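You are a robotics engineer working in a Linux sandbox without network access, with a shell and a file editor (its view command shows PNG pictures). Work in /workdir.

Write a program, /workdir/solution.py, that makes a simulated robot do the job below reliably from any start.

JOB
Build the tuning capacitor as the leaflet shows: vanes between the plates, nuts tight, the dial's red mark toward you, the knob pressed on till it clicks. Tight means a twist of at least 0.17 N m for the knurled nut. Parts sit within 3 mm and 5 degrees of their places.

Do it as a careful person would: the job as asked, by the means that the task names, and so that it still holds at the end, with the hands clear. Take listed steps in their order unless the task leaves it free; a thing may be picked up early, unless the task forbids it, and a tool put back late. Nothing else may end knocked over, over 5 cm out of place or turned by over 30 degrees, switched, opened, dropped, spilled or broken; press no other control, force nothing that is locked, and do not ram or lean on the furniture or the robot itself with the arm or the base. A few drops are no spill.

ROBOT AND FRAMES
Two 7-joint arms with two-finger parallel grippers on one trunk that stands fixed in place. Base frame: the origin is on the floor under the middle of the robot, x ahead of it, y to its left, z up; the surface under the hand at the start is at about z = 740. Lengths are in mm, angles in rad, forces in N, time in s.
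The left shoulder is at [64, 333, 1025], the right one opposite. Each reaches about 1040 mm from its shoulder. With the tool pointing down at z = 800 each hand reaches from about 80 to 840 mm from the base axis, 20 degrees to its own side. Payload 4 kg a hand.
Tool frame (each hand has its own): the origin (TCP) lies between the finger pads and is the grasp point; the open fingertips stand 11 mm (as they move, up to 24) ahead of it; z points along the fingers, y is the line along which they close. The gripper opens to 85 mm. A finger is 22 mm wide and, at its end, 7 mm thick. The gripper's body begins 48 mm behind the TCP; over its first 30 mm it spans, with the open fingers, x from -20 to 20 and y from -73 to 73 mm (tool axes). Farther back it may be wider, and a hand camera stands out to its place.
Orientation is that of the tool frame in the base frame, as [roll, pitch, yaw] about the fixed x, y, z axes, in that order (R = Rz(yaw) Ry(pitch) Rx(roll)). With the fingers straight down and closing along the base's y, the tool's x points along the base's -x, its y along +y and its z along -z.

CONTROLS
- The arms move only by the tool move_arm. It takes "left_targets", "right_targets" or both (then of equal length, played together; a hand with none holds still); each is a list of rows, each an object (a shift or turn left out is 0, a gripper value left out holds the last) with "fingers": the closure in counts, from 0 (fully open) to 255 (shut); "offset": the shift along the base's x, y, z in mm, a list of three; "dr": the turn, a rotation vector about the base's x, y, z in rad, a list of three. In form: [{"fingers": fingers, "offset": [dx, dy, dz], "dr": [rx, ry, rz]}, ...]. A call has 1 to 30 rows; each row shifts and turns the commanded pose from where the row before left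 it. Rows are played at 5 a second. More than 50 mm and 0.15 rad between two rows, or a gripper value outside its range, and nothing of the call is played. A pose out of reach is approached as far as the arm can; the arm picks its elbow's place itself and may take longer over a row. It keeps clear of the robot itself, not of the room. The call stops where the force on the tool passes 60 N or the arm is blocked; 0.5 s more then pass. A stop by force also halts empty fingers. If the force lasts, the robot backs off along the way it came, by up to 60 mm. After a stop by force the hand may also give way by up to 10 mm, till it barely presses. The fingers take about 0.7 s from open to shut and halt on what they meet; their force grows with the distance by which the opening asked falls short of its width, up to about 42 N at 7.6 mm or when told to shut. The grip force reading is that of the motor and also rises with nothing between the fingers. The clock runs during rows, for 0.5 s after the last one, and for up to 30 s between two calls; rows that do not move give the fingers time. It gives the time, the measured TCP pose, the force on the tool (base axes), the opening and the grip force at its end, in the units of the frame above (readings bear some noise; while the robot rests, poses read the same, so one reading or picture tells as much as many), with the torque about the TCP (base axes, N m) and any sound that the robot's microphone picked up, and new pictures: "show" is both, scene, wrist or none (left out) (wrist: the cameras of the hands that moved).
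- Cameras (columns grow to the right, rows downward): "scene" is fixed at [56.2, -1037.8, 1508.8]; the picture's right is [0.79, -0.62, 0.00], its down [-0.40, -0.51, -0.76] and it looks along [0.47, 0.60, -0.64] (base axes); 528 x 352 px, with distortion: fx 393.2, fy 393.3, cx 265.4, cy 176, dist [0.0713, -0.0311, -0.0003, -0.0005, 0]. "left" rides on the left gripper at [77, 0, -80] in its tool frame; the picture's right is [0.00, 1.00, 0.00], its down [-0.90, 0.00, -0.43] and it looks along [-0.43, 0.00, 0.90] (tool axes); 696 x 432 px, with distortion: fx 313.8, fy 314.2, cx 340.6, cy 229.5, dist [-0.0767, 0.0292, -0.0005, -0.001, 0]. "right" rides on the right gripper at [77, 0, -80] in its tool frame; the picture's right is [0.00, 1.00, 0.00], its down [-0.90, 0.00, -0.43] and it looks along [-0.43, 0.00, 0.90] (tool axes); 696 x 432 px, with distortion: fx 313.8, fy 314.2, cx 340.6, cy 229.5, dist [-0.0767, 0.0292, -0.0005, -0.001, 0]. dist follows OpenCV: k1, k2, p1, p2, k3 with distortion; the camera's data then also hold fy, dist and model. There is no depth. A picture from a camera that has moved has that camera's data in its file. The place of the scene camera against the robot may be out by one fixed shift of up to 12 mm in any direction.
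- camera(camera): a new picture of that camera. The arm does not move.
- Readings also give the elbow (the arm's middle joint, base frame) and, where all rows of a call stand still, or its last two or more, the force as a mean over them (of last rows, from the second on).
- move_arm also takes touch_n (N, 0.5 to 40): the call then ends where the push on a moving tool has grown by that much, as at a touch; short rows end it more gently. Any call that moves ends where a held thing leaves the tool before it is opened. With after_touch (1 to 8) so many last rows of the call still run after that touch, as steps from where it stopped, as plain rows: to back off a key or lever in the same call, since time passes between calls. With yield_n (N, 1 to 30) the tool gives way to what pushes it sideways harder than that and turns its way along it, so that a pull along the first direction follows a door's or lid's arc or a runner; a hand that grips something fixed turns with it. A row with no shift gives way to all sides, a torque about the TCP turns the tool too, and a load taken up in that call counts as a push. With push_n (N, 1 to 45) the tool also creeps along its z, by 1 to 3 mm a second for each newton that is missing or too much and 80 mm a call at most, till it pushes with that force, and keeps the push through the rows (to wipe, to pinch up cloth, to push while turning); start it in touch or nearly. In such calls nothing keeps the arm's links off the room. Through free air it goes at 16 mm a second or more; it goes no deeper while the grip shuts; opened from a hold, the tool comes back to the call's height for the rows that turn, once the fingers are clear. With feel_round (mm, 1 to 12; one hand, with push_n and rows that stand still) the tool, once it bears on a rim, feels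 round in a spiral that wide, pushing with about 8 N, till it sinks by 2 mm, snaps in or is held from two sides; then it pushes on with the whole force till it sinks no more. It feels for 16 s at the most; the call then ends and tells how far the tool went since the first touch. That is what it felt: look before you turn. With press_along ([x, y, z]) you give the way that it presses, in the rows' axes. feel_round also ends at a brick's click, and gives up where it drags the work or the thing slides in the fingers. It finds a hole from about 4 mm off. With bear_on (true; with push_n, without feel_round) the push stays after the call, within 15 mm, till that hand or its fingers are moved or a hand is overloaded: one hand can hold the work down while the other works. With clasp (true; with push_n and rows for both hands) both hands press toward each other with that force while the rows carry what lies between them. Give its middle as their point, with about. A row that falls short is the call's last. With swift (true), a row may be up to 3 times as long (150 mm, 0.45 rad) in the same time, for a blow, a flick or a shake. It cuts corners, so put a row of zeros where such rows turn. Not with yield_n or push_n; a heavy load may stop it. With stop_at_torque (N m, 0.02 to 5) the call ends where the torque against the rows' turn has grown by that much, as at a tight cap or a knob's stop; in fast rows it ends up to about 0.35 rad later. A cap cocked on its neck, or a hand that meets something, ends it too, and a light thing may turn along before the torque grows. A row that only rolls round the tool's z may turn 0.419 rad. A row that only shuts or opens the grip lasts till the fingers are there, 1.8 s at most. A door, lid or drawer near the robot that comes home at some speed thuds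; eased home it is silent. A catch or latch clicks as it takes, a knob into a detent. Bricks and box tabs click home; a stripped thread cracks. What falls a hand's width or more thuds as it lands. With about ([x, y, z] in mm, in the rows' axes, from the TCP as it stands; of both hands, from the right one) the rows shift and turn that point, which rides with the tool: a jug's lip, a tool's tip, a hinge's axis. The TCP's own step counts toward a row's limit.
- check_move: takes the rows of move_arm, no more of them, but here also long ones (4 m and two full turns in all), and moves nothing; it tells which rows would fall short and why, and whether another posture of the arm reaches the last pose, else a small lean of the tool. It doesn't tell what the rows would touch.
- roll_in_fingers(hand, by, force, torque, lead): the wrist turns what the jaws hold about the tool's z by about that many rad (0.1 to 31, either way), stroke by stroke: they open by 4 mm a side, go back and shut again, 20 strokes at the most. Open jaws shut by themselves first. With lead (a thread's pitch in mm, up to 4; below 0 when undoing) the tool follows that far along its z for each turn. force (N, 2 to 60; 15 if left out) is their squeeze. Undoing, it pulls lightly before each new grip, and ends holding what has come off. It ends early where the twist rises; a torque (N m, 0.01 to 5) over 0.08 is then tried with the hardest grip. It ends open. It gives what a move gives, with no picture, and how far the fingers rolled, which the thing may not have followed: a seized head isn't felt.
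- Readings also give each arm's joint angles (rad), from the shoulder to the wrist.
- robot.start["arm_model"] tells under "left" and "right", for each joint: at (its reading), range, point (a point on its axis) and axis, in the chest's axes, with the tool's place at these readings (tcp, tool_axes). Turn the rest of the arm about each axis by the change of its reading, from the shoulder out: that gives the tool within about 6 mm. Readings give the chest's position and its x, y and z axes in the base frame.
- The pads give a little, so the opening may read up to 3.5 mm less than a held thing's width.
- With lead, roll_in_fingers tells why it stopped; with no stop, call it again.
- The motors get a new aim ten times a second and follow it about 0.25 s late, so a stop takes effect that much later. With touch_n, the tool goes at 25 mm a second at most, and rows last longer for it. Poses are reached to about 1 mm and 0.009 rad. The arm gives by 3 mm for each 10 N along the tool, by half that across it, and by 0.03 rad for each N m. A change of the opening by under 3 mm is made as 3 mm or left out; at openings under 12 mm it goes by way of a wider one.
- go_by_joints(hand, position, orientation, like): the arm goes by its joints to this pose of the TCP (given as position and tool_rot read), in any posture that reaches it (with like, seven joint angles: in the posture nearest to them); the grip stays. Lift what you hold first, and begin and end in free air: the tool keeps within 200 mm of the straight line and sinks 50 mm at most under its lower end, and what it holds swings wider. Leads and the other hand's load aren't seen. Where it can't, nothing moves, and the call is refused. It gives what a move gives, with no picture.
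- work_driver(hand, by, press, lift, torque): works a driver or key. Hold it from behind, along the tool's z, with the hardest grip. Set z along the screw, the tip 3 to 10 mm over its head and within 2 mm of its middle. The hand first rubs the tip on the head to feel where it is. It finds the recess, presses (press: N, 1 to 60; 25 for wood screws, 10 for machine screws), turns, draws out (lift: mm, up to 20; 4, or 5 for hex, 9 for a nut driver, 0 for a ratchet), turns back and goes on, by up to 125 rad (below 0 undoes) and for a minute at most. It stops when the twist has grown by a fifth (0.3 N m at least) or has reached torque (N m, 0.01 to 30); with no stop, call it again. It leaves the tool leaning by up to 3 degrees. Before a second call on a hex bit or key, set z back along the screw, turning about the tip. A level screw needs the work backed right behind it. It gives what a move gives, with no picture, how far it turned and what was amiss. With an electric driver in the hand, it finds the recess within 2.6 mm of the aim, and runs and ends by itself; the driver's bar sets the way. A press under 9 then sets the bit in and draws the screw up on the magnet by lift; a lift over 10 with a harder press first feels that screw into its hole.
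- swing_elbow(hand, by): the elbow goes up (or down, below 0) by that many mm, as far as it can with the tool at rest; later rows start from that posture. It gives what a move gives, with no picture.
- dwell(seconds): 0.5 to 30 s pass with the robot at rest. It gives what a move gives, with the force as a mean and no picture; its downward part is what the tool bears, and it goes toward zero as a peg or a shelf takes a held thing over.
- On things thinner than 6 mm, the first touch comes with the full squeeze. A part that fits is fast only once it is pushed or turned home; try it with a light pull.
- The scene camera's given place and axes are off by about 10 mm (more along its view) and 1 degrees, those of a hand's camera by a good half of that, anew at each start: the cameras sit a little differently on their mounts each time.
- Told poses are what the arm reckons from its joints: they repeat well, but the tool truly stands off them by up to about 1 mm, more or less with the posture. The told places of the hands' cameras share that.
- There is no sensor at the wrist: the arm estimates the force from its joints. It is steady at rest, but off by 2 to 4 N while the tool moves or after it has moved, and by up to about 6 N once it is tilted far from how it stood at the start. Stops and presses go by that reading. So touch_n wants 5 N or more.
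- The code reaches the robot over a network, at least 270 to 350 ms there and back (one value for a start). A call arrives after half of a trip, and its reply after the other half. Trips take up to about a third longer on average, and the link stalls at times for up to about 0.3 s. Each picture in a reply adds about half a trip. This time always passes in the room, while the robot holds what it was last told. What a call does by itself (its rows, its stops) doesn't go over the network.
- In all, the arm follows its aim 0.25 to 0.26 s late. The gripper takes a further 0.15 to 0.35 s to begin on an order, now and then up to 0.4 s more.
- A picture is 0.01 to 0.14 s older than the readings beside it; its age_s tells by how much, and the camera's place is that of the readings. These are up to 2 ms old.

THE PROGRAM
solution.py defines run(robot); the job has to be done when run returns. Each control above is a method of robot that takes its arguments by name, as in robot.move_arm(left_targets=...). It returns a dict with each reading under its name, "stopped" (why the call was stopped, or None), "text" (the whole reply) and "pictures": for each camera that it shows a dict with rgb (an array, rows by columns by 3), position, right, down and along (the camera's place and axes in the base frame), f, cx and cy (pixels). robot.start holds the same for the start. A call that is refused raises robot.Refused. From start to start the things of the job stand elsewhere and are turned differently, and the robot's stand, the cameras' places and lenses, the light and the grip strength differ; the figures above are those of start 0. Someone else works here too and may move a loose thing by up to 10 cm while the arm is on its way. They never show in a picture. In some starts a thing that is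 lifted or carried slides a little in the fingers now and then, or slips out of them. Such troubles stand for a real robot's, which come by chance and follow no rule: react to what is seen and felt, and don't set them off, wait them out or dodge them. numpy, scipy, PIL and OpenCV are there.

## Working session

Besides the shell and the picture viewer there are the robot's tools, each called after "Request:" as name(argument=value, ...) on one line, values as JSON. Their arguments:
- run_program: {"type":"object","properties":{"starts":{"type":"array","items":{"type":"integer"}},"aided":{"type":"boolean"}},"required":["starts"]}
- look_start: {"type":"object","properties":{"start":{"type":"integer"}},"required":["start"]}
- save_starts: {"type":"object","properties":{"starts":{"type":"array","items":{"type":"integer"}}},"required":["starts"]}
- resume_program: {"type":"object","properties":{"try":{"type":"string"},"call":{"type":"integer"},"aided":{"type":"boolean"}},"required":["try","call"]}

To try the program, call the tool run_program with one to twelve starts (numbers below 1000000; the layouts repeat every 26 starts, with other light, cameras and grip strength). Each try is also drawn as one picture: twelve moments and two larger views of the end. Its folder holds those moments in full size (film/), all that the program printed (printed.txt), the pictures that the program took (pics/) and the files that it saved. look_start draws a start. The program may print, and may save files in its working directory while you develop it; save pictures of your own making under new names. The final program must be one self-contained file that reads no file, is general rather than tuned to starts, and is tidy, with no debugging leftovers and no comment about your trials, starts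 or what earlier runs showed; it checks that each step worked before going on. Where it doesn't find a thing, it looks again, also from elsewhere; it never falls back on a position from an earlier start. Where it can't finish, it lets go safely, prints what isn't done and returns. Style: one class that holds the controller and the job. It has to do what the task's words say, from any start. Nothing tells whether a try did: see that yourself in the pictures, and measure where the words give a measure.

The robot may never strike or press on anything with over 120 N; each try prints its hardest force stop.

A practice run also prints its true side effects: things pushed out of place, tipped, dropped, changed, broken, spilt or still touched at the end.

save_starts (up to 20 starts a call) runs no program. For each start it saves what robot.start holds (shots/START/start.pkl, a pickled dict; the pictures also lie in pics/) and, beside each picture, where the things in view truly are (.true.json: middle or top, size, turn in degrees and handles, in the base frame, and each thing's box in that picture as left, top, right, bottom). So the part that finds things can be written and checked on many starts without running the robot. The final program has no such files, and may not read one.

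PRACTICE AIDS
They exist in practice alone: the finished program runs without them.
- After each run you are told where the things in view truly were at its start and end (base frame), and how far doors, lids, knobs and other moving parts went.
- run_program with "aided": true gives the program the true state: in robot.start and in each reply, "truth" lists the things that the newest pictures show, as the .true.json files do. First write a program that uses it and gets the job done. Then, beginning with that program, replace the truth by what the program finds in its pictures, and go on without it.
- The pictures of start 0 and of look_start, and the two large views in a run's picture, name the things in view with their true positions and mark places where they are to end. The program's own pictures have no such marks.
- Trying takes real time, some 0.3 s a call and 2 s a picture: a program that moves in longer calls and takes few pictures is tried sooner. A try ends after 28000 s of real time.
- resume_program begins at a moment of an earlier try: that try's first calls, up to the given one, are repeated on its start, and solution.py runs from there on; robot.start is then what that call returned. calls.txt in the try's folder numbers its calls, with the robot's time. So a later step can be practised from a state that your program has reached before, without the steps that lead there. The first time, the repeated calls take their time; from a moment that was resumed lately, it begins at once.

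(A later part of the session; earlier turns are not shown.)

View /workdir/tmp/a.png

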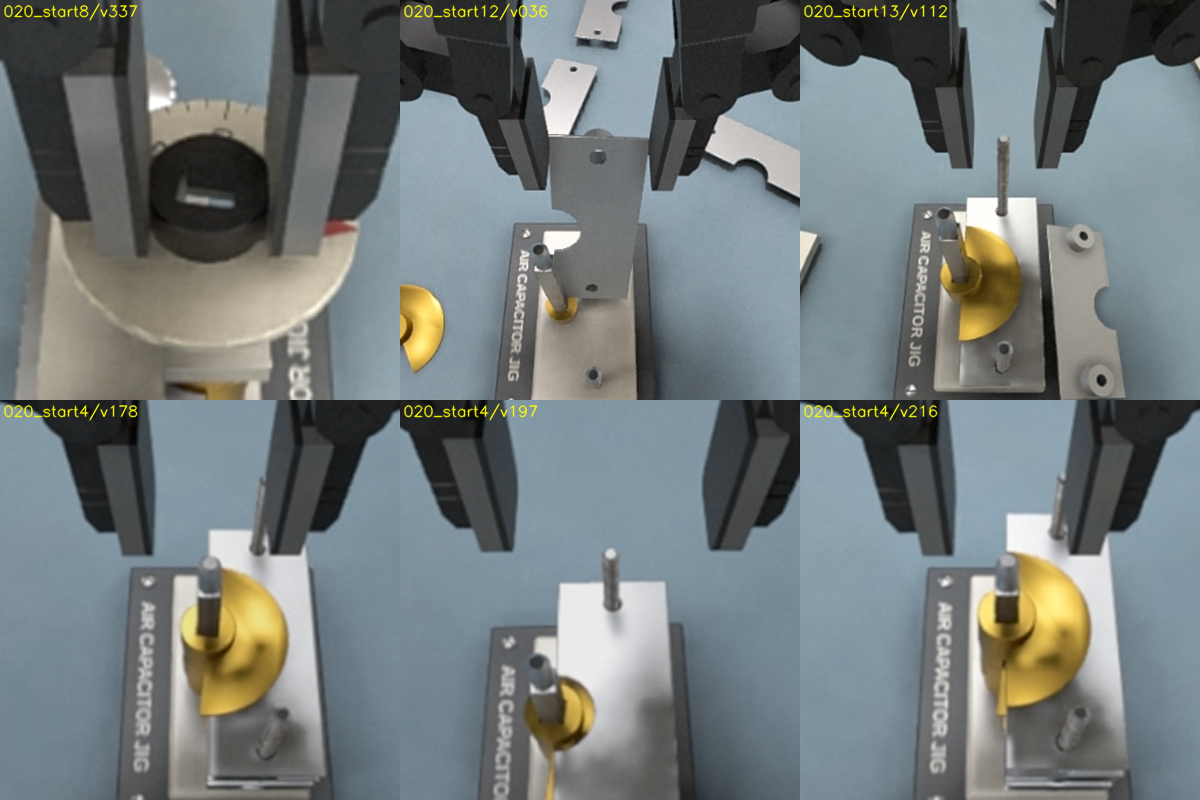

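```bash
cd /workdir && wc -l src/* *.py && cat src/00_head.py src/05_init.py src/10_geom.py
```

```text
    56 src/00_head.py
    22 src/05_init.py
    75 src/10_geom.py
   160 src/20_vision.py
   121 src/30_detect.py
   103 src/40_move.py
    96 src/50_survey.py
   139 src/60_pick.py
   137 src/70_fit.py
    30 src/80_job.py
    12 build.py
    35 cal0.py
   939 core.py
    47 dev.py
    32 explib.py
    29 geo.py
    21 lg.py
    10 m1.py
    12 m2.py
    10 m3.py
     8 m4.py
    19 mkset.py
     6 mont.py
    40 off.py
   991 solution.py
    14 stats.py
    10 stats2.py
    10 t1.py
     3 t10.py
    18 t11.py
    46 t2.py
    20 t3.py
     9 t4.py
    26 t5.py
    15 t6.py
     9 t7.py
    37 t8.py
    23 t9.py
     3 tail_a.py
    20 tail_d.py
     8 tail_n.py
    10 tail_survey.py
    13 tail_x.py
     9 tile.py
  3453 total
"""Builds the tuning capacitor on its jig with the right arm and its hand camera.

Lengths are in mm, angles in rad, poses are 4x4 matrices.  A part's frame has its origin on its
underside and, once the part is fitted, the axes of the jig: x away from the robot, z up.
"""
from types import SimpleNamespace

import cv2
import numpy as np
from scipy.spatial import cKDTree
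from scipy.spatial.transform import Rotation

# A shape is a stack of layers (bottom, top, solids, cut-outs).  Each solid or cut-out is a
# rounded box (x, y, half length, half width, corner radius), so (x, y, 0, 0, r) is a disc.
SHAPES = {
    "plate": [(8, 9, [(0, 0, 18, 45, 0)], [(-18, 0, 0, 0, 12), (0, 37, 0, 0, 3), (0, -37, 0, 0, 3)])],
    "vane": [(0, 1.2, [(0, 0, 0, 0, 27)], [(-20, 0, 20, 40, 0)]),
             (0, 8.5, [(0, 0, 0, 0, 8.8)], [(0, 0, 3.7, 3.7, 0)])],
    "bridge": [(6, 11, [(1, 0, 11, 46, 0), (-18, 0, 11, 12, 0)],
                [(-18, 0, 0, 0, 5.5), (0, 37, 0, 0, 3), (0, -37, 0, 0, 3)])],
    "nut": [(6, 15.4, [(0, 0, 0, 0, 11.75)], [(0, 0, 0, 0, 2.6)])],
    "dial": [(0, 1.6, [(0, 0, 0, 0, 21.9)], []),
             (1.6, 8.6, [(0, 0, 0, 0, 8.85)], [(0, 0, 3.65, 3.65, 0)])],
    "knob": [(0, 2, [(0, 0, 0, 0, 15.5)], []), (2, 17.7, [(0, 0, 0, 0, 13.7)], []),
             (17.7, 18.5, [(0, 0, 0, 0, 11.4)], [])],
    "jig": [(0, 10, [(7, 0, 39.8, 53.8, 1)], []), (10, 15.7, [(12, 0, 24.8, 45.8, 1)], []),
            (15.7, 28, [(0, 0, 0, 0, 7.8)], []),
            (15.7, 91, [(18, 37, 0, 0, 2.4), (18, -37, 0, 0, 2.4)], []),
            (28, 90, [(0, 0, 3.4, 3.4, 0)], []), (90, 103, [(0, 0, 0, 0, 3.05)], [])],
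}
# Flat templates for the first search: height, half size, gap to the bench round it, turns in degrees.
TEMPLATES = {"plate": (9, 58, 1.5, range(0, 360, 8)), "vane": (2, 36, 1.5, range(0, 360, 8)),
             "bridge": (11, 58, 1.5, range(0, 360, 8)), "nut": (16, 26, 3, [0]), "dial": (2, 30, 1.5, [0]),
             "knob": (9, 30, 5, [0]), "jig": (12, 80, 5, range(-40, 41, 5))}
COUNTS = {"plate": 6, "vane": 5, "bridge": 1, "nut": 2, "dial": 1, "knob": 1}
ROUND = ("nut", "knob")
# Where the fingers take a part: x, y, the fingertips' height, and the part's width there.
GRIPS = {"plate": (0, 26, 2, 36), "vane": (0, 0, 2.4, 18), "bridge": (-8.5, 0, 2, 41),
         "nut": (0, 0, 3, 24), "dial": (0, 0, 2.8, 18), "knob": (0, 0, 3.2, 28)}
# The height of a part's underside in the jig's frame when it first meets a post or the shaft.
ENTRY = {"plate": 91, "vane": 103, "bridge": 97, "nut": 91, "dial": 103, "knob": 103}
# The same height once the part is safely on.
THREADED = {"plate": 82.5, "vane": 82.5, "bridge": 82.5, "nut": 84, "dial": 82.5, "knob": 92}
# The leaflet's steps: each part with its seat in the jig's frame.
STEPS = ([("vane", (0, 0, 23.5 + 4.5 * layer)) if layer % 2 else ("plate", (18, 0, 16 + 4.5 * layer))
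          for layer in range(11)]
         + [("bridge", (18, 0, 70)), ("nut", (18, -37, 81)), ("nut", (18, 37, 81)),
            ("dial", (0, 0, 81)), ("knob", (0, 0, 90.5))])
# The gripper's body, its camera and the box opposite, as (low corner, high corner) in the tool frame.
BODY = [((-40, -40, -300), (40, 40, -85)), ((40, -24, -130), (100, 24, -74)), ((-55, -20, -130), (-28, 20, -74))]
DOWN = np.diag([-1.0, 1.0, -1.0, 1.0])  # the tool pointing down with its camera toward the robot
SHOULDER = (60, -333, 0)                # from the chest
WRIST, REACH = 309, 728                 # from the TCP back to the wrist; from the shoulder out to it
CRUISE = 152                            # the TCP's height over the bench that clears the jig


class Builder:
    """The controller and the job."""

    def __init__(self, robot):
        self.robot = robot
        self.read(robot.start)
        self.aim = self.tool.copy()
        self.shoulder = np.add(robot.start["chest position"], SHOULDER)
        self.told_mount = np.linalg.inv(self.tool) @ self.camera_pose(robot.start["pictures"]["right"])
        self.mount = self.told_mount.copy()
        self.outlines = {kind: [self.outline(solids, cuts) for _, _, solids, cuts in layers]
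                         for kind, layers in SHAPES.items()}
        self.bench = 740.0
        self.jig = None
        self.carried = None
        self.loose = []
        self.fitted = []
        self.clutter = np.empty((0, 3))

    def note(self, *words):
        pass

    # ------------------------------------------------------------------ geometry

    @staticmethod
    def pose(position=(0, 0, 0), turn=(0, 0, 0)):
        """The pose with this position and this rotation vector."""
        matrix = np.eye(4)
        matrix[:3, :3] = cv2.Rodrigues(np.array(turn, float))[0]
        matrix[:3, 3] = position
        return matrix

    @staticmethod
    def apply(pose, points):
        return np.asarray(points, float) @ pose[:3, :3].T + pose[:3, 3]

    @staticmethod
    def heading(pose):
        return np.arctan2(-pose[0, 1], pose[1, 1])

    @staticmethod
    def distance(solids, cuts, points):
        """Signed distance of points from a layer's outline, negative within the material."""
        def nearest(boxes):
            best = np.full(points.shape[:-1], np.inf)
            for x, y, half_x, half_y, radius in boxes:
                dx, dy = abs(points[..., 0] - x) - half_x, abs(points[..., 1] - y) - half_y
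                outside = np.hypot(np.maximum(dx, 0), np.maximum(dy, 0))
                best = np.minimum(best, outside + np.minimum(np.maximum(dx, dy), 0) - radius)
            return best
        return np.maximum(nearest(solids), -nearest(cuts))

    def outline(self, solids, cuts):
        """Evenly spaced points round a layer, their outward normals, and which belong to cut-outs."""
        rows = []
        for sign, boxes in ((1, solids), (-1, cuts)):
            for x, y, half_x, half_y, radius in boxes:
                if half_x == 0:
                    angles = np.linspace(0, 2 * np.pi, max(20, int(4 * radius)), endpoint=False)
                    rows += [(x + radius * np.cos(a), y + radius * np.sin(a),
                              sign * np.cos(a), sign * np.sin(a), sign < 0) for a in angles]
                    continue
                for side in (-1, 1):
                    for t in np.linspace(1.2 - half_y, half_y - 1.2, max(5, int(half_y))):
                        rows.append((x + side * (half_x + radius), y + t, sign * side, 0, sign < 0))
                    for t in np.linspace(1.2 - half_x, half_x - 1.2, max(5, int(half_x))):
                        rows.append((x + t, y + side * (half_y + radius), 0, sign * side, sign < 0))
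        rows = np.array(rows, float)
        points, normals = rows[:, :2], rows[:, 2:4]
        keep = ((self.distance(solids, cuts, points + 0.6 * normals) > 0.5)
                & (self.distance(solids, cuts, points - 0.6 * normals) < -0.5))
        return points[keep], normals[keep], rows[keep, 4] > 0

    def top_points(self, kind, pose):
        """Points all over the tops of a shape's layers."""
        square, points = self.grid((0, 0), 60, 0, 3.0).reshape(-1, 3)[:, :2], []
        for (_, top, solids, cuts), (rim, _, _) in zip(SHAPES[kind], self.outlines[kind]):
            flat = np.vstack([rim, square[self.distance(solids, cuts, square) < 0]])
            points.append(np.column_stack([flat, np.full(len(flat), top)]))
        return self.apply(pose, np.vstack(points))

    @staticmethod
    def tip_length(opening):
        """How far the fingertips stand ahead of the TCP at this opening."""
        return float(np.interp(opening, (0, 18, 35, 52, 70, 85), (24.2, 24.2, 23.2, 20.9, 16.6, 11)))

    def gripper_boxes(self, opening):
        """The fingers, their links and the palm as boxes (low corner, high corner) in the tool frame."""
        tip, half = self.tip_length(opening), opening / 2
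        finger = [(11, half, half + 7, 0, 6), (11, half, half + 13, 6, 37), (14, half, half + 30, 37, 50),
                  (18, half - 4, min(half + 39, 73), 50, 66), (20, 0, min(half + 54, 73), 66, 100)]
        boxes = []
        for half_x, inner, outer, low, high in finger:
            boxes.append(((-half_x, inner, tip - high), (half_x, outer, tip - low)))
            boxes.append(((-half_x, -outer, tip - high), (half_x, -inner, tip - low)))
        return np.array(boxes, float)
```

```bash
cd /workdir && cat src/20_vision.py src/30_detect.py
```

```text
    # ------------------------------------------------------------------ pictures

    def make_view(self, picture):
        """A picture that came with the last readings: the tool's pose, and colours relative to the blue bench."""
        self.tool[:3, :3] = self.camera_pose(picture)[:3, :3] @ self.told_mount[:3, :3].T
        rgb = picture["rgb"].astype(np.float32)
        logs = np.log(cv2.GaussianBlur(rgb, (0, 0), 0.7) + 6)
        warmth = logs[..., 0] - logs[..., 2]
        lit = logs[..., 1] > np.percentile(logs[..., 1], 30)
        warmth -= np.percentile(warmth[lit], 15) + 0.015
        bench = np.median(logs[..., 1][lit & (abs(warmth) < 0.05)])
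        return SimpleNamespace(
            rgb=rgb, warmth=warmth, light=logs[..., 1] - bench, red=logs[..., 0] - logs[..., 1],
            tool=self.tool.copy(), opening=self.opening, focal=np.array([picture["f"], picture.get("fy", picture["f"])]),
            centre=np.array([picture["cx"], picture["cy"]]), dist=picture.get("dist", np.zeros(5)))

    @staticmethod
    def camera_pose(picture):
        u, _, v = np.linalg.svd(np.column_stack([picture["right"], picture["down"], picture["along"]]))
        pose = np.eye(4)
        pose[:3, :3], pose[:3, 3] = u @ v, picture["position"]
        return pose

    def project(self, view, points, mount=None):
        """The pixels of points given in the base frame."""
        camera = view.tool @ (self.mount if mount is None else mount)
        local = (points - camera[:3, 3]) @ camera[:3, :3]
        x, y = (np.clip(local[..., i] / np.maximum(local[..., 2], 1), -1.6, 1.6) for i in (0, 1))
        k1, k2, p1, p2, k3 = view.dist
        r2 = x * x + y * y
        gain = 1 + r2 * (k1 + r2 * (k2 + r2 * k3))
        return view.centre + view.focal * np.stack([x * gain + 2 * p1 * x * y + p2 * (r2 + 2 * x * x),
                                                    y * gain + 2 * p2 * x * y + p1 * (r2 + 2 * y * y)], -1)

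    @staticmethod
    def sample(image, pixels):
        """The image at a two-dimensional array of pixels."""
        return cv2.remap(image, pixels.astype(np.float32), None, cv2.INTER_CUBIC, borderMode=cv2.BORDER_REPLICATE)

    def in_sight(self, view, points, margin):
        """Which points lie within the picture and not behind the fingers."""
        pixels = self.project(view, points)
        height, width = view.warmth.shape
        seen = (pixels.min(-1) > 5) & (pixels[..., 0] < width - 6) & (pixels[..., 1] < height - 6)
        eye = self.mount[:3, 3]
        rays = self.apply(np.linalg.inv(view.tool), points) - eye + 1e-9
        for low, high in self.gripper_boxes(view.opening):
            a, b = (low - margin - eye) / rays, (high + margin - eye) / rays
            enter, leave = np.minimum(a, b).max(-1), np.maximum(a, b).min(-1)
            seen &= (enter > leave) | (enter > 1) | (leave < 0)
        return seen

    def behind(self, view, points, kind, pose, margin):
        """Which points are hidden from the camera by a shape at this pose."""
        inverse = np.linalg.inv(pose)
        eye, local = self.apply(inverse @ view.tool, self.mount[:3, 3]), self.apply(inverse, points)
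        hidden = np.zeros(len(points), bool)
        for bottom, top, solids, cuts in SHAPES[kind]:
            below = np.flatnonzero(local[:, 2] < top - 0.5)
            start = local[below]
            low = np.maximum(start[:, 2] + 0.4, bottom)
            heights = low[:, None] + (top - low)[:, None] * np.linspace(0, 1, 2 + int((top - bottom) / 2))
            share = (heights - start[:, 2:]) / (eye[2] - start[:, 2:])
            path = start[:, None] + share[..., None] * (eye - start)[:, None]
            hidden[below] |= (self.distance(solids, cuts, path) < margin).any(1)
        return hidden

    # ------------------------------------------------------------------ fitting shapes to edges

    def model_edges(self, view, kind, pose, covers=()):
        """Points on the visible edges of a shape, with tangents and normals, in the shape's frame."""
        eye = self.apply(np.linalg.inv(pose) @ view.tool, self.mount[:3, 3])
        rows = []
        for (bottom, top, solids, _), (points, normals, cut) in zip(SHAPES[kind], self.outlines[kind]):
            tangents = normals[:, ::-1] * (-1, 1)
            flat = np.zeros((len(points), 1))
            rim = np.hstack([points, flat + top, tangents, flat, normals, flat])
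            if top - bottom < 12 or kind == "knob":
                rows.append(rim)
            sight = eye[:2] - points
            flank = (sight * normals).sum(1) / (eye[2] - top) * (top - bottom)
            if kind in ("vane", "dial", "knob"):
                foot = rim[(flank > 1.5) & ~cut]
                foot[:, 2] = bottom
                rows.append(foot)
            if top - bottom >= 12:
                for x, y, half_x, half_y, radius in solids:
                    towards = (eye[:2] - (x, y)) / np.linalg.norm(eye[:2] - (x, y))
                    for side in (-1, 1):
                        out = side * np.array([-towards[1], towards[0]])
                        edge = (x, y) + np.sign(out) * (half_x, half_y) + radius * out
                        rows.append([(*edge, z, 0, 0, 1, *out, 0) for z in np.arange(bottom + 2, top - 2, 2.0)])
        rows = np.vstack(rows)
        points = self.apply(pose, rows[:, :3])
        clear = self.apply(pose, rows[:, :3] + 0.8 * rows[:, 6:])
        seen = self.in_sight(view, points, 1.0) & ~self.behind(view, clear, kind, pose, 0.3)
        for other, place in covers:
            seen &= ~self.behind(view, points, other, place, 1.5)
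        return rows[seen]

    def edge_pixels(self, view, pose, rows):
        """The pixels of model edge points and the edges' outward normals in the picture."""
        pixels, ahead, out = (self.project(view, self.apply(pose, rows[:, :3] + step))
                              for step in (0, 0.1 * rows[:, 3:6], 0.1 * rows[:, 6:]))
        normals = (ahead - pixels)[:, ::-1] * (1, -1)
        normals *= np.sign((normals * (out - pixels)).sum(1))[:, None]
        return pixels, normals / (np.linalg.norm(normals, axis=1)[:, None] + 1e-12)

    def find_edges(self, view, pose, rows, reach):
        """Searches across each model edge for the picture's edge, up to reach pixels either way."""
        pixels, normals = self.edge_pixels(view, pose, rows)
        steps = np.arange(-reach - 2, reach + 2.1, 0.5)
        across = pixels[:, None] + steps[:, None] * normals[:, None]
        along = (normals[:, ::-1] * (1, -1))[:, None]
        profile = sum(self.sample(view.rgb, across + k * along) for k in (-1, 0, 1)) / 3
        slope = cv2.filter2D(profile, -1, np.array([[-1, -4, -5, 0, 5, 4, 1]]) / 16.0)
        strength = np.linalg.norm(slope, axis=2)[:, 3:-3]
        steps, middle = steps[4:-4], strength[:, 1:-1]
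        peaks = (middle >= strength[:, :-2]) & (middle > strength[:, 2:])
        best = (np.sqrt(middle) * peaks * np.exp(-0.5 * (steps / reach) ** 2)).argmax(1)
        index = np.arange(len(rows))
        before, peak, after = (strength[index, best + k] for k in (0, 1, 2))
        shift = steps[best] + 0.25 * (after - before) / np.maximum(2 * peak - before - after, 1e-6)
        weight = peaks[index, best] * np.clip((peak - 3) / 12, 0, 1)
        return SimpleNamespace(view=view, points=rows[:, :3], normals=normals, weight=weight,
                               pixels=pixels + np.clip(shift, -reach, reach)[:, None] * normals)

    def edge_errors(self, edges, pose, mount=None):
        pixels = self.project(edges.view, self.apply(pose, edges.points), mount)
        return ((pixels - edges.pixels) * edges.normals).sum(1)

    def solve(self, errors, spread, start, scale):
        """Robust Gauss-Newton fit of errors (pixels, weights), each unknown held near zero by its spread."""
        spread, values = np.array(spread, float), np.array(start, float)
        free = np.flatnonzero(spread > 0)
        for _ in range(5):
            error, weight = errors(values)
            jacobian = np.array([(errors(values + 1e-4 * np.eye(len(values))[i])[0] - error) / 1e-4 for i in free])
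            weighted = jacobian * weight / (1 + (error / scale) ** 2)
            prior = 1 / spread[free] ** 2
            values[free] -= np.linalg.solve(weighted @ jacobian.T + np.diag(prior),
                                            weighted @ error + prior * values[free])
        return values

    def fit(self, view, kind, guess, spread, covers=(), reaches=(6, 4, 2.5, 2)):
        """Fits a shape to a picture.  Gives its pose and the share of its edges that were found there."""
        def placed(values):
            return guess @ self.pose(values[:3], values[3:])

        values = np.zeros(6)
        for reach in reaches:
            rows = self.model_edges(view, kind, placed(values), covers)
            if len(rows) < 15:
                return guess, 0.0
            edges = self.find_edges(view, placed(values), rows, reach)
            values = self.solve(lambda v: (self.edge_errors(edges, placed(v)), edges.weight),
                                spread, values, reach / 4)
        close = abs(self.edge_errors(edges, placed(values))) < 0.8
        return placed(values), float(np.mean(close & (edges.weight > 0.15)))

    # ------------------------------------------------------------------ finding things on the bench

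    @staticmethod
    def grid(centre, half, height, step=2.0):
        """A level square of points round a centre; rows run along x."""
        ticks = np.arange(-round(half / step), round(half / step) + 1) * step
        x, y = np.meshgrid(centre[0] + ticks, centre[1] + ticks, indexing="ij")
        return np.stack([x, y, np.full_like(x, height)], -1)

    def colours(self, view, points):
        """How far the picture shows something other than bench, and brass, at these points."""
        pixels = self.project(view, points)
        warmth, light = self.sample(view.warmth, pixels), self.sample(view.light, pixels)
        solid = np.maximum((warmth - 0.04) / 0.08, (-0.9 - light) / 0.3)
        return np.clip(solid, 0, 1), np.clip((warmth - 0.55) / 0.2, 0, 1)

    def footprint(self, kind, points):
        """Signed distance from a shape as seen from above."""
        return np.min([self.distance(solids, cuts, points) for _, _, solids, cuts in SHAPES[kind]], 0)

    def contrast(self, view, kind, points, masks):
        """For each pair of masks slid over a grid: how well the first is filled by a part and the second by bench."""
        solid, brass = self.colours(view, points)
        filled = solid * {"vane": 0.85 + 0.15 * brass, "dial": 1, "jig": 1}.get(kind, 1 - brass)
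        seen = self.in_sight(view, points, 4).astype(np.float32)

        def mean(image, mask):
            mask = (mask / mask.sum()).astype(np.float32)
            known = cv2.matchTemplate(seen, mask, cv2.TM_CCORR)
            return cv2.matchTemplate(image * seen, mask, cv2.TM_CCORR) / np.maximum(known, 0.7)

        return np.array([mean(filled, inside) + mean(1 - solid, round_it) - 1 for inside, round_it in masks])

    def candidates(self, view, kind, centre, half):
        """Where a flat template of this kind matches the picture, best first."""
        level, size, gap, yaws = TEMPLATES[kind]
        yaws, square = np.radians(yaws), self.grid((0, 0), size, 0)
        away = [self.footprint(kind, self.apply(self.pose(turn=(0, 0, -yaw)), square)) for yaw in yaws]
        scores = self.contrast(view, kind, self.grid(centre, half + size, self.bench + level),
                               [(gaps < -0.5, (gaps > gap) & (gaps < gap + 5)) for gaps in away])
        best, turns, places = scores.max(0), yaws[scores.argmax(0)], self.grid(centre, half, self.bench)
        found = []
        while best.max() > 0.55 and len(found) < 12:
            cell = np.unravel_index(best.argmax(), best.shape)
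            found.append(self.pose(places[cell], (0, 0, turns[cell])))
            best[np.linalg.norm(places - places[cell], axis=2) < 28] = 0
        return found

    def silhouette(self, view, kind, guess, slack):
        """Shifts a guess by up to slack to where its silhouette stands out best.  Gives (pose, score)."""
        size = TEMPLATES[kind][1] + 14
        points = self.grid(guess[:2, 3], size, self.bench)
        inside, near, far = (self.behind(view, points.reshape(-1, 3), kind, guess, margin).reshape(points.shape[:2])
                             for margin in (-0.5, 3, 7))
        scores = self.contrast(view, kind, self.grid(guess[:2, 3], size + slack, self.bench), [(inside, far & ~near)])[0]
        cell = np.unravel_index(scores.argmax(), scores.shape)
        return self.pose(self.grid((0, 0), slack, 0)[cell]) @ guess, float(scores[cell])

    def rings(self, view, image, pose, height, radii, count=48):
        """An image's values on circles round a shape's axis, masked where they are out of sight."""
        angles = np.linspace(0, 2 * np.pi, count, endpoint=False)
        radius, angle = np.meshgrid(radii, angles, indexing="ij")
        points = self.apply(pose, np.stack([radius * np.cos(angle), radius * np.sin(angle), 0 * angle + height], -1))
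        return np.ma.array(self.sample(image, self.project(view, points)), mask=~self.in_sight(view, points, 1))

    def red_mark(self, view, pose):
        """The dial's pose turned so that its red mark points along -x, or None if no mark shows."""
        red = self.rings(view, view.red, pose, 1.6, np.arange(13, 19.1, 1), 180)
        weight = np.clip((red - np.ma.median(red)).filled(0) - 0.25, 0, 0.25).sum(0)
        if weight.sum() < 3:
            return None
        angle = np.angle(np.sum(weight * np.exp(1j * np.linspace(0, 2 * np.pi, 180, endpoint=False))))
        return pose @ self.pose(turn=(0, 0, angle - np.pi))

    def looks_right(self, view, kind, pose):
        """Tells a nut, with its hole, from the knob, with its black rim."""
        rings = [self.rings(view, view.light, pose, SHAPES[kind][-1][1], radii).compressed()
                 for radii in ((0.5, 1.2), (4.5, 6), (13, 14))]
        if not all(map(len, rings)):
            return False
        centre, face, rim = (np.percentile(ring, share) for ring, share in zip(rings, (50, 50, 25)))
        return centre < face - 0.4 if kind == "nut" else rim < face - 0.4 < centre

    def identify(self, view, kind, guess):
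        """The part of this kind that lies near a guess, or None."""
        guess, score = self.silhouette(view, kind, guess, 0 if kind == "nut" else 10)
        if kind == "dial":
            guess = self.red_mark(view, guess)
        if score < 0.5 or guess is None:
            return None
        turn = 0.15 if kind in ("plate", "vane", "bridge") else 0
        pose, quality = self.fit(view, kind, guess, (4, 4, 0.3, 0, 0, turn), self.assembly())
        if kind == "dial":
            pose = self.red_mark(view, pose)
        if pose is None or (kind in ROUND and not self.looks_right(view, kind, pose)):
            return None
        score = self.silhouette(view, kind, pose, 0)[1]
        if score < 0.7 or score + quality < (1.36 if kind in ROUND else 1.5):
            return None
        return SimpleNamespace(kind=kind, pose=pose, score=score + quality)

    def assembly(self):
        return [("jig", self.jig)] + [(part.kind, part.pose) for part in self.fitted]

    def parts_in(self, view, centre, half):
        """The loose parts that a picture shows within a square of the bench."""
        found = [self.identify(view, kind, guess) for kind in COUNTS
                 for guess in self.candidates(view, kind, centre, half)
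                 if self.footprint("jig", self.apply(np.linalg.inv(self.jig), guess[:3, 3])) > 0]
        return self.distinct(sorted(filter(None, found), key=lambda part: -part.score))

    def distinct(self, parts):
        """Keeps the first of the finds that overlap."""
        kept = []
        for part in parts:
            points = self.top_points(part.kind, part.pose)
            if all(self.footprint(other.kind, self.apply(np.linalg.inv(other.pose), points)).min() > -3
                   for other in kept):
                kept.append(part)
        return kept
```

```bash
cd /workdir && cat src/40_move.py src/50_survey.py src/60_pick.py
```

```text
    # ------------------------------------------------------------------ moving

    def read(self, reply):
        self.reply = reply
        self.opening = reply["right_gripper_width"]
        self.tool = self.pose(reply["right_position"],
                              Rotation.from_euler("xyz", reply["right_tool_rot"]).as_rotvec())

    def look(self):
        self.read(self.robot.move_arm(right_targets=[{}], show="wrist"))
        return self.make_view(self.reply["pictures"]["right"])

    def upright(self, position, yaw, lean=(0, 0)):
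        """A pose of the tool pointing down, turned about the vertical and then leaned."""
        return self.pose(position, (*lean, 0)) @ self.pose(turn=(0, 0, yaw)) @ DOWN

    def azimuth(self, pose):
        return np.arctan2(pose[1, 3] - self.shoulder[1], pose[0, 3] - self.shoulder[0])

    def coordinates(self, pose, wrist=0.0):
        """A tool pose as position, yaw and lean, with the yaw that the last joint reaches near this angle."""
        axis = np.cross((0, 0, -1), pose[:3, 2])
        lean = axis / np.sinc(np.arccos(min(1.0, -pose[2, 2])) / np.pi)
        lowest = self.azimuth(pose) + wrist
        yaw = lowest + (self.heading(self.pose(turn=-lean) @ pose) - lowest) % (2 * np.pi)
        return np.r_[pose[:3, 3], yaw, lean[:2]]

    def overreach(self, pose):
        return np.linalg.norm(self.apply(pose, (0, 0, -WRIST)) - self.shoulder) - REACH

    def reachable(self, pose, pivot=0.0):
        """The pose, leaned outward about a point pivot ahead of the TCP as far as the arm needs to reach it."""
        azimuth, point = self.azimuth(pose), self.apply(pose, (0, 0, pivot))
        step = self.pose(point, 0.01 * np.array([np.sin(azimuth), -np.cos(azimuth), 0])) @ self.pose(-point)
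        for _ in range(60):
            if self.overreach(pose) > 0:
                pose = step @ pose
        return pose

    def shifted(self, pose, up):
        return self.pose((0, 0, up)) @ pose

    def play(self, rows, **options):
        """Plays rows.  Tells whether they ran to their end; raises LookupError if the carried part is gone."""
        for first in range(0, len(rows), 30):
            self.read(self.robot.move_arm(right_targets=rows[first:first + 30], **options))
            if self.reply["stopped"]:
                self.aim = self.tool.copy()
                break
        if self.carried and not self.holds(self.carried):
            kind, self.carried = self.carried, None
            raise LookupError(f"the {kind} slipped out of the fingers")
        return not self.reply["stopped"]

    def move(self, *targets, step=40, opening=None, free=True, **options):
        """Goes through poses along straight lines.  Tells whether it got to the last one.

        In free air the readings also correct what is known of the pose that the arm aims at.
        """
        here = self.coordinates(self.aim, self.reply["right_joint angles"][6])
        last, rows = self.aim, []
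        for target in targets:
            way = self.coordinates(target) - here
            turn = abs(way[3]) + np.linalg.norm(way[4:])
            count = int(np.ceil(max(np.linalg.norm(way[:3]) / step, turn / min(0.14, step / 100), 1)))
            for point in np.linspace(here, here + way, count + 1)[1:]:
                pose = self.upright(point[:3], point[3], point[4:])
                rows.append({"offset": (pose - last)[:3, 3].tolist(),
                             "dr": Rotation.from_matrix(pose[:3, :3] @ last[:3, :3].T).as_rotvec().tolist()})
                last = pose
            here = here + way
        if opening is not None:
            rows[0]["fingers"] = self.closure(opening)
        self.aim = last
        if not self.play(rows, **options):
            return False
        if free:
            error = np.linalg.inv(self.aim) @ self.tool
            self.aim = self.aim @ self.pose(0.4 * error[:3, 3], 0.6 * Rotation.from_matrix(error[:3, :3]).as_rotvec())
        return True

    def travel(self, target, **options):
        """Goes up, across above the jig's height, and down to a pose."""
        ends = [self.reachable(self.shifted(pose, max(0, self.bench + CRUISE - pose[2, 3])))
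                for pose in (self.aim, target)]
        return self.move(*ends, self.reachable(target), **options)

    @staticmethod
    def closure(opening):
        return int(round(np.interp(opening, (0, 18.4, 28.1, 35.1, 52.2, 85), (255, 200, 170, 150, 100, 0))))

    def fingers(self, opening):
        self.play([{"fingers": self.closure(opening)}, {}, {}])


    def holds(self, kind):
        return abs(self.opening - GRIPS[kind][3]) < 3.6

    def let_go(self, kind, height):
        """Opens the fingers a little and draws them straight up to this height over the bench."""
        self.carried = None
        self.fingers(GRIPS[kind][3] + 7)
        self.move(self.shifted(self.aim, self.bench + height - self.aim[2, 3]), step=15)
    # ------------------------------------------------------------------ getting to know the bench

    def viewpoint(self, centre, yaw, span, lean=(0, 0)):
        """The tool pose that has a point in the middle of the picture, span away from the camera."""
        pose = self.upright((0, 0, 0), np.radians(yaw), np.radians(lean))
        pose[:3, 3] = centre - self.apply(pose @ self.mount, (0, 0, span))
        return pose

    def jig_in(self, view, centre, half):
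        """The jig's pose as one picture shows it, or None."""
        for guess in self.candidates(view, "jig", centre, half)[:3]:
            pose, quality = self.fit(view, "jig", guess, (5, 5, 5, 0.015, 0.015, 0.1))
            if quality > 0.4:
                return pose
        return None

    def find_jig(self):
        view = self.look()
        for side in (0, -150, 150, -300, 300, None):
            self.jig = self.jig_in(view, view.tool[:2, 3] + (100, 0), 300)
            if self.jig is not None or side is None:
                return self.jig is not None
            self.travel(self.upright(self.shoulder * (1, 1, 0) + (400, side - 100, self.bench + 280), np.pi / 2))
            view = self.look()

    def calibrate(self):
        """Looks at the jig from all round and finds both its pose and how the camera sits on the hand."""
        views, poses = [], []
        for yaw, span, lean in ((20, 330, (0, 0)), (90, 250, (0, 0)), (90, 290, (-24, 0)), (100, 290, (18, 0)),
                                (180, 270, (0, 0)), (270, 250, (0, 0)), (270, 290, (24, 0)), (260, 290, (-18, 0))):
            self.travel(self.viewpoint(self.apply(self.jig, (8, 0, 15)), yaw, span, lean), opening=85)
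            view = self.look()
            pose = self.jig_in(view, self.jig[:2, 3], 40)
            if pose is not None:
                views.append(view)
                poses.append(pose)
        return len(views) >= 5 and self.adjust(views, poses)

    def adjust(self, views, poses):
        """Fits the jig's pose and the camera's mount to all pictures at once.  Tells whether they agree."""
        level = self.pose((*np.mean(poses, 0)[:2, 3], self.bench), (0, 0, self.heading(np.mean(poses, 0))))

        def unpack(values):
            return level @ self.pose(values[:3], (0, 0, values[3])), self.told_mount @ self.pose(values[4:7], values[7:])

        def errors(values):
            jig, mount = unpack(values)
            return (np.concatenate([self.edge_errors(edges, jig, mount) for edges in found]),
                    np.concatenate([edges.weight for edges in found]) / 30)

        values = np.zeros(10)
        for reach, scale in ((2, 20), (3, 1), (2, 0.5)):
            found = [self.find_edges(view, pose, self.model_edges(view, "jig", pose), reach)
                     for view, pose in zip(views, poses)]
            values = self.solve(errors, (20, 20, 5, 0.1, 8, 8, 8, 0.03, 0.03, 0.03), values, scale)
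            self.jig, self.mount = unpack(values)
            poses = [self.jig] * len(views)
        self.bench = self.jig[2, 3]
        error, weight = errors(values)
        self.note("calibrated", len(views), values, self.jig, np.median(abs(error[weight > 0.01])))
        return np.median(abs(error[weight > 0.01])) < 0.6

    def missing(self):
        kinds = [part.kind for part in self.loose + self.fitted]
        return [kind for kind, count in COUNTS.items() if kinds.count(kind) < count]

    def survey(self):
        """Finds the loose parts round the jig, and whatever else stands on the bench."""
        self.loose, views = [], []
        stations = [(90, 0, 140), (90, 0, -30), (90, 0, -200), (90, 0, -370), (270, -20, -170), (270, -20, 60),
                    (270, -20, 290), (90, -140, 100), (90, -140, -100), (90, -140, -300)]
        for yaw, ahead, side in stations:
            station = self.upright((0, 0, 0), np.radians(yaw))
            station[:3, 3] = self.jig[:3, 3] + (ahead, side, 300) - self.apply(station, self.mount[:3, 3])
            self.travel(station, opening=85)
            views.append(self.look())
            centre = self.apply(views[-1].tool @ self.mount, (0, 0, 330))
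            found = self.loose + self.parts_in(views[-1], centre, 280)
            self.loose = self.distinct(sorted(found, key=lambda part: -part.score))
            if len(views) >= 4 and not self.missing():
                break
        self.map_clutter(views)
        self.note("survey", len(views), self.missing(), len(self.loose))

    def map_clutter(self, views):
        """Takes what is neither bench nor part to rise from its edge as steeply as the leaflet does."""
        points = self.grid(self.jig[:2, 3], 520, self.bench, 4.0)
        covered = np.ones(points.shape[:2], bool)
        for view in views:
            covered &= (self.colours(view, points)[0] > 0.5) | ~self.in_sight(view, points, 4)
        for kind, pose in [("jig", self.jig)] + [(part.kind, part.pose) for part in self.loose]:
            covered &= self.footprint(kind, self.apply(np.linalg.inv(pose), points)) > 6
        covered = cv2.morphologyEx(covered.astype(np.uint8), cv2.MORPH_OPEN, np.ones((4, 4), np.uint8))
        points[..., 2] += 6 + 2.1 * 4 * cv2.distanceTransform(covered, cv2.DIST_L2, 5)
        self.clutter = points[covered > 0]

    # ------------------------------------------------------------------ picking

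    def obstacles(self, but=None):
        things = self.assembly() + [(part.kind, part.pose) for part in self.loose if part is not but]
        return np.vstack([self.clutter] + [self.top_points(kind, pose) for kind, pose in things])

    def clearance(self, tool, opening, points):
        """How near the hand comes to these points on its way down to a pose."""
        local = self.apply(np.linalg.inv(tool), points)
        local = local[np.hypot(local[:, 0], local[:, 1]) < 125, None]
        low, high = np.vstack([self.gripper_boxes(opening), BODY]).transpose(1, 0, 2)
        return float(np.maximum((local - high).max(-1), (low - local)[..., :2].max(-1)).min(initial=50))

    def grasp(self, part, points, any_way=False):
        """The best pose of the tool for taking a part, with its clearance, lean and merit.

        Unless any way will do, the fingers close along the part's x, so that they pass the posts later.
        """
        x, y, tip, width = GRIPS[part.kind]
        turns = (0,) if y or x else range(-90, 90, 10) if any_way or part.kind in ROUND else range(-20, 21, 10)
        length, options = self.tip_length(width), []
        for side in (1, -1):
            for turn in turns:
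                upright = part.pose @ self.upright((x, side * y, tip + length), np.radians(90 * side + turn))
                wrist = self.coordinates(upright)[3] - self.azimuth(upright)
                tool = self.reachable(upright, length)
                lean = float(np.hypot(*tool[:2, 2]))
                tool = self.shifted(tool, 11 * abs(tool[2, 0]) + (width / 2 + 12) * abs(tool[2, 1]))
                room = self.clearance(tool, width + 9, points)
                merit = min(room, 7) - 80 * abs(tool[2, 1]) - 0.02 * abs(turn) - 0.1 * (side < 0)
                if 0.5 < wrist < 2 * np.pi - 0.5:
                    options.append(SimpleNamespace(part=part, tool=tool, room=room, lean=lean, merit=merit))
        return max(options, key=lambda option: option.merit)

    def plan(self, part):
        """The grasp for fitting a part, or else one that will do for bringing it to a better place."""
        points = self.obstacles(part)
        grasp = self.grasp(part, points)
        grasp.direct = grasp.lean < 0.015 and grasp.room > 1.5
        if not grasp.direct:
            other = self.grasp(part, points, any_way=True)
            other.direct = False
            if grasp.lean >= 0.015 or other.room > grasp.room + 1:
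                return other
            grasp.direct = True
        return grasp

    def choose(self, kind):
        """The grasp of the part to take next: one with room round it, and near the jig before the stack grows."""
        return max((self.plan(part) for part in self.loose if part.kind == kind), default=None,
                   key=lambda grasp: min(grasp.room, 4) - np.linalg.norm((grasp.part.pose - self.jig)[:2, 3]) / 100)

    def approach(self, grasp):
        """Goes above a part and looks again.  Gives the part as it lies now, or None if it is gone."""
        part = grasp.part
        if not self.travel(self.shifted(grasp.tool, 45), opening=GRIPS[part.kind][3] + 9):
            return None
        view = self.look()
        fresh = self.identify(view, part.kind, part.pose)
        others = [other for other in self.loose if other is not part]
        self.loose = self.distinct([fresh] * bool(fresh) + self.parts_in(view, part.pose[:2, 3], 120) + others)
        self.note("approach", part.kind, part.pose, fresh and fresh.pose, fresh and fresh.score, grasp.room, grasp.lean, len(self.loose))
        return fresh

    def take(self, grasp):
        """Grips a part and lifts it a little.  Gives its pose in the tool frame, or None."""
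        part = grasp.part
        self.move(self.reachable(self.shifted(grasp.tool, 26)))
        held = None
        if self.move(self.shifted(grasp.tool, 8), step=5, touch_n=8):
            if self.move(grasp.tool, step=3, touch_n=8):
                if part.kind in ROUND:
                    part.pose = self.pose(part.pose[:3, 3], (0, 0, self.coordinates(self.tool)[3] - np.pi / 2))
                held = np.linalg.inv(self.tool) @ part.pose
                self.fingers(0)
        self.note("take", part.kind, held, self.opening, np.linalg.inv(grasp.tool) @ self.tool)
        if held is None or not self.holds(part.kind):
            self.fingers(GRIPS[part.kind][3] + 9)
            held = None
        else:
            self.carried = part.kind
            self.loose = [other for other in self.loose if other is not part]
        self.move(self.reachable(self.shifted(self.aim, 25)), step=10)
        return held

    def free_place(self, part):
        """A place within easy reach with bare bench round it, as near to the part as may be."""
        places = self.grid(self.jig[:2, 3], 400, self.bench, 20.0).reshape(-1, 3)
        places = places[abs(np.linalg.norm((places - self.shoulder)[:, :2], axis=1) - 530) < 130]
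        room = cKDTree(self.obstacles(part)[:, :2]).query(places[:, :2])[0]
        room = np.minimum(room, np.linalg.norm(places - self.jig[:3, 3], axis=1) - 80)
        return places[np.argmax(np.minimum(room, 60) - np.linalg.norm(places - part.pose[:3, 3], axis=1) / 20)]

    def set_down(self, part, held):
        """Puts the held part on a free place of the bench."""
        part.pose = self.pose(self.free_place(part), (0, 0, self.heading(part.pose)))
        tool = part.pose @ np.linalg.inv(held)
        if self.travel(self.shifted(tool, 25)):
            self.move(self.shifted(tool, 0.3), step=2.5, touch_n=6)
        self.let_go(part.kind, 60)
        self.loose.append(part)

    def make_room(self):
        """Moves aside any part that the finished stack would keep the fingers from."""
        stack = np.vstack([self.top_points(kind, self.jig @ self.pose(seat)) for kind, seat in STEPS[:11]])
        for _ in range(4):
            hemmed = [part for part in self.loose if part.kind not in ("plate", "vane")
                      and self.grasp(part, stack).room < 3]
            if not hemmed:
                return
            part = self.approach(self.plan(hemmed[0]))
            held = part and self.take(self.plan(part))
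            if held is not None:
                self.set_down(part, held)

    def pick(self, kind):
        """Takes a part of this kind, gripped as it is to be fitted.  Gives its pose in the tool frame."""
        surveys = 0
        for _ in range(14):
            grasp = self.choose(kind)
            if grasp is None:
                surveys += 1
                if surveys > 2:
                    break
                self.survey()
                continue
            part = self.approach(grasp)
            if part is None:
                continue
            grasp = self.plan(part)
            if np.linalg.norm((grasp.tool - self.aim)[:2, 3]) > 20 or (grasp.tool[:3, 0] @ self.aim[:3, 0]) < 0.85:
                continue
            held = self.take(grasp)
            if held is not None and grasp.direct:
                return held
            if held is not None:
                self.set_down(part, held)
        raise RuntimeError(f"no {kind} could be found and picked up")
```

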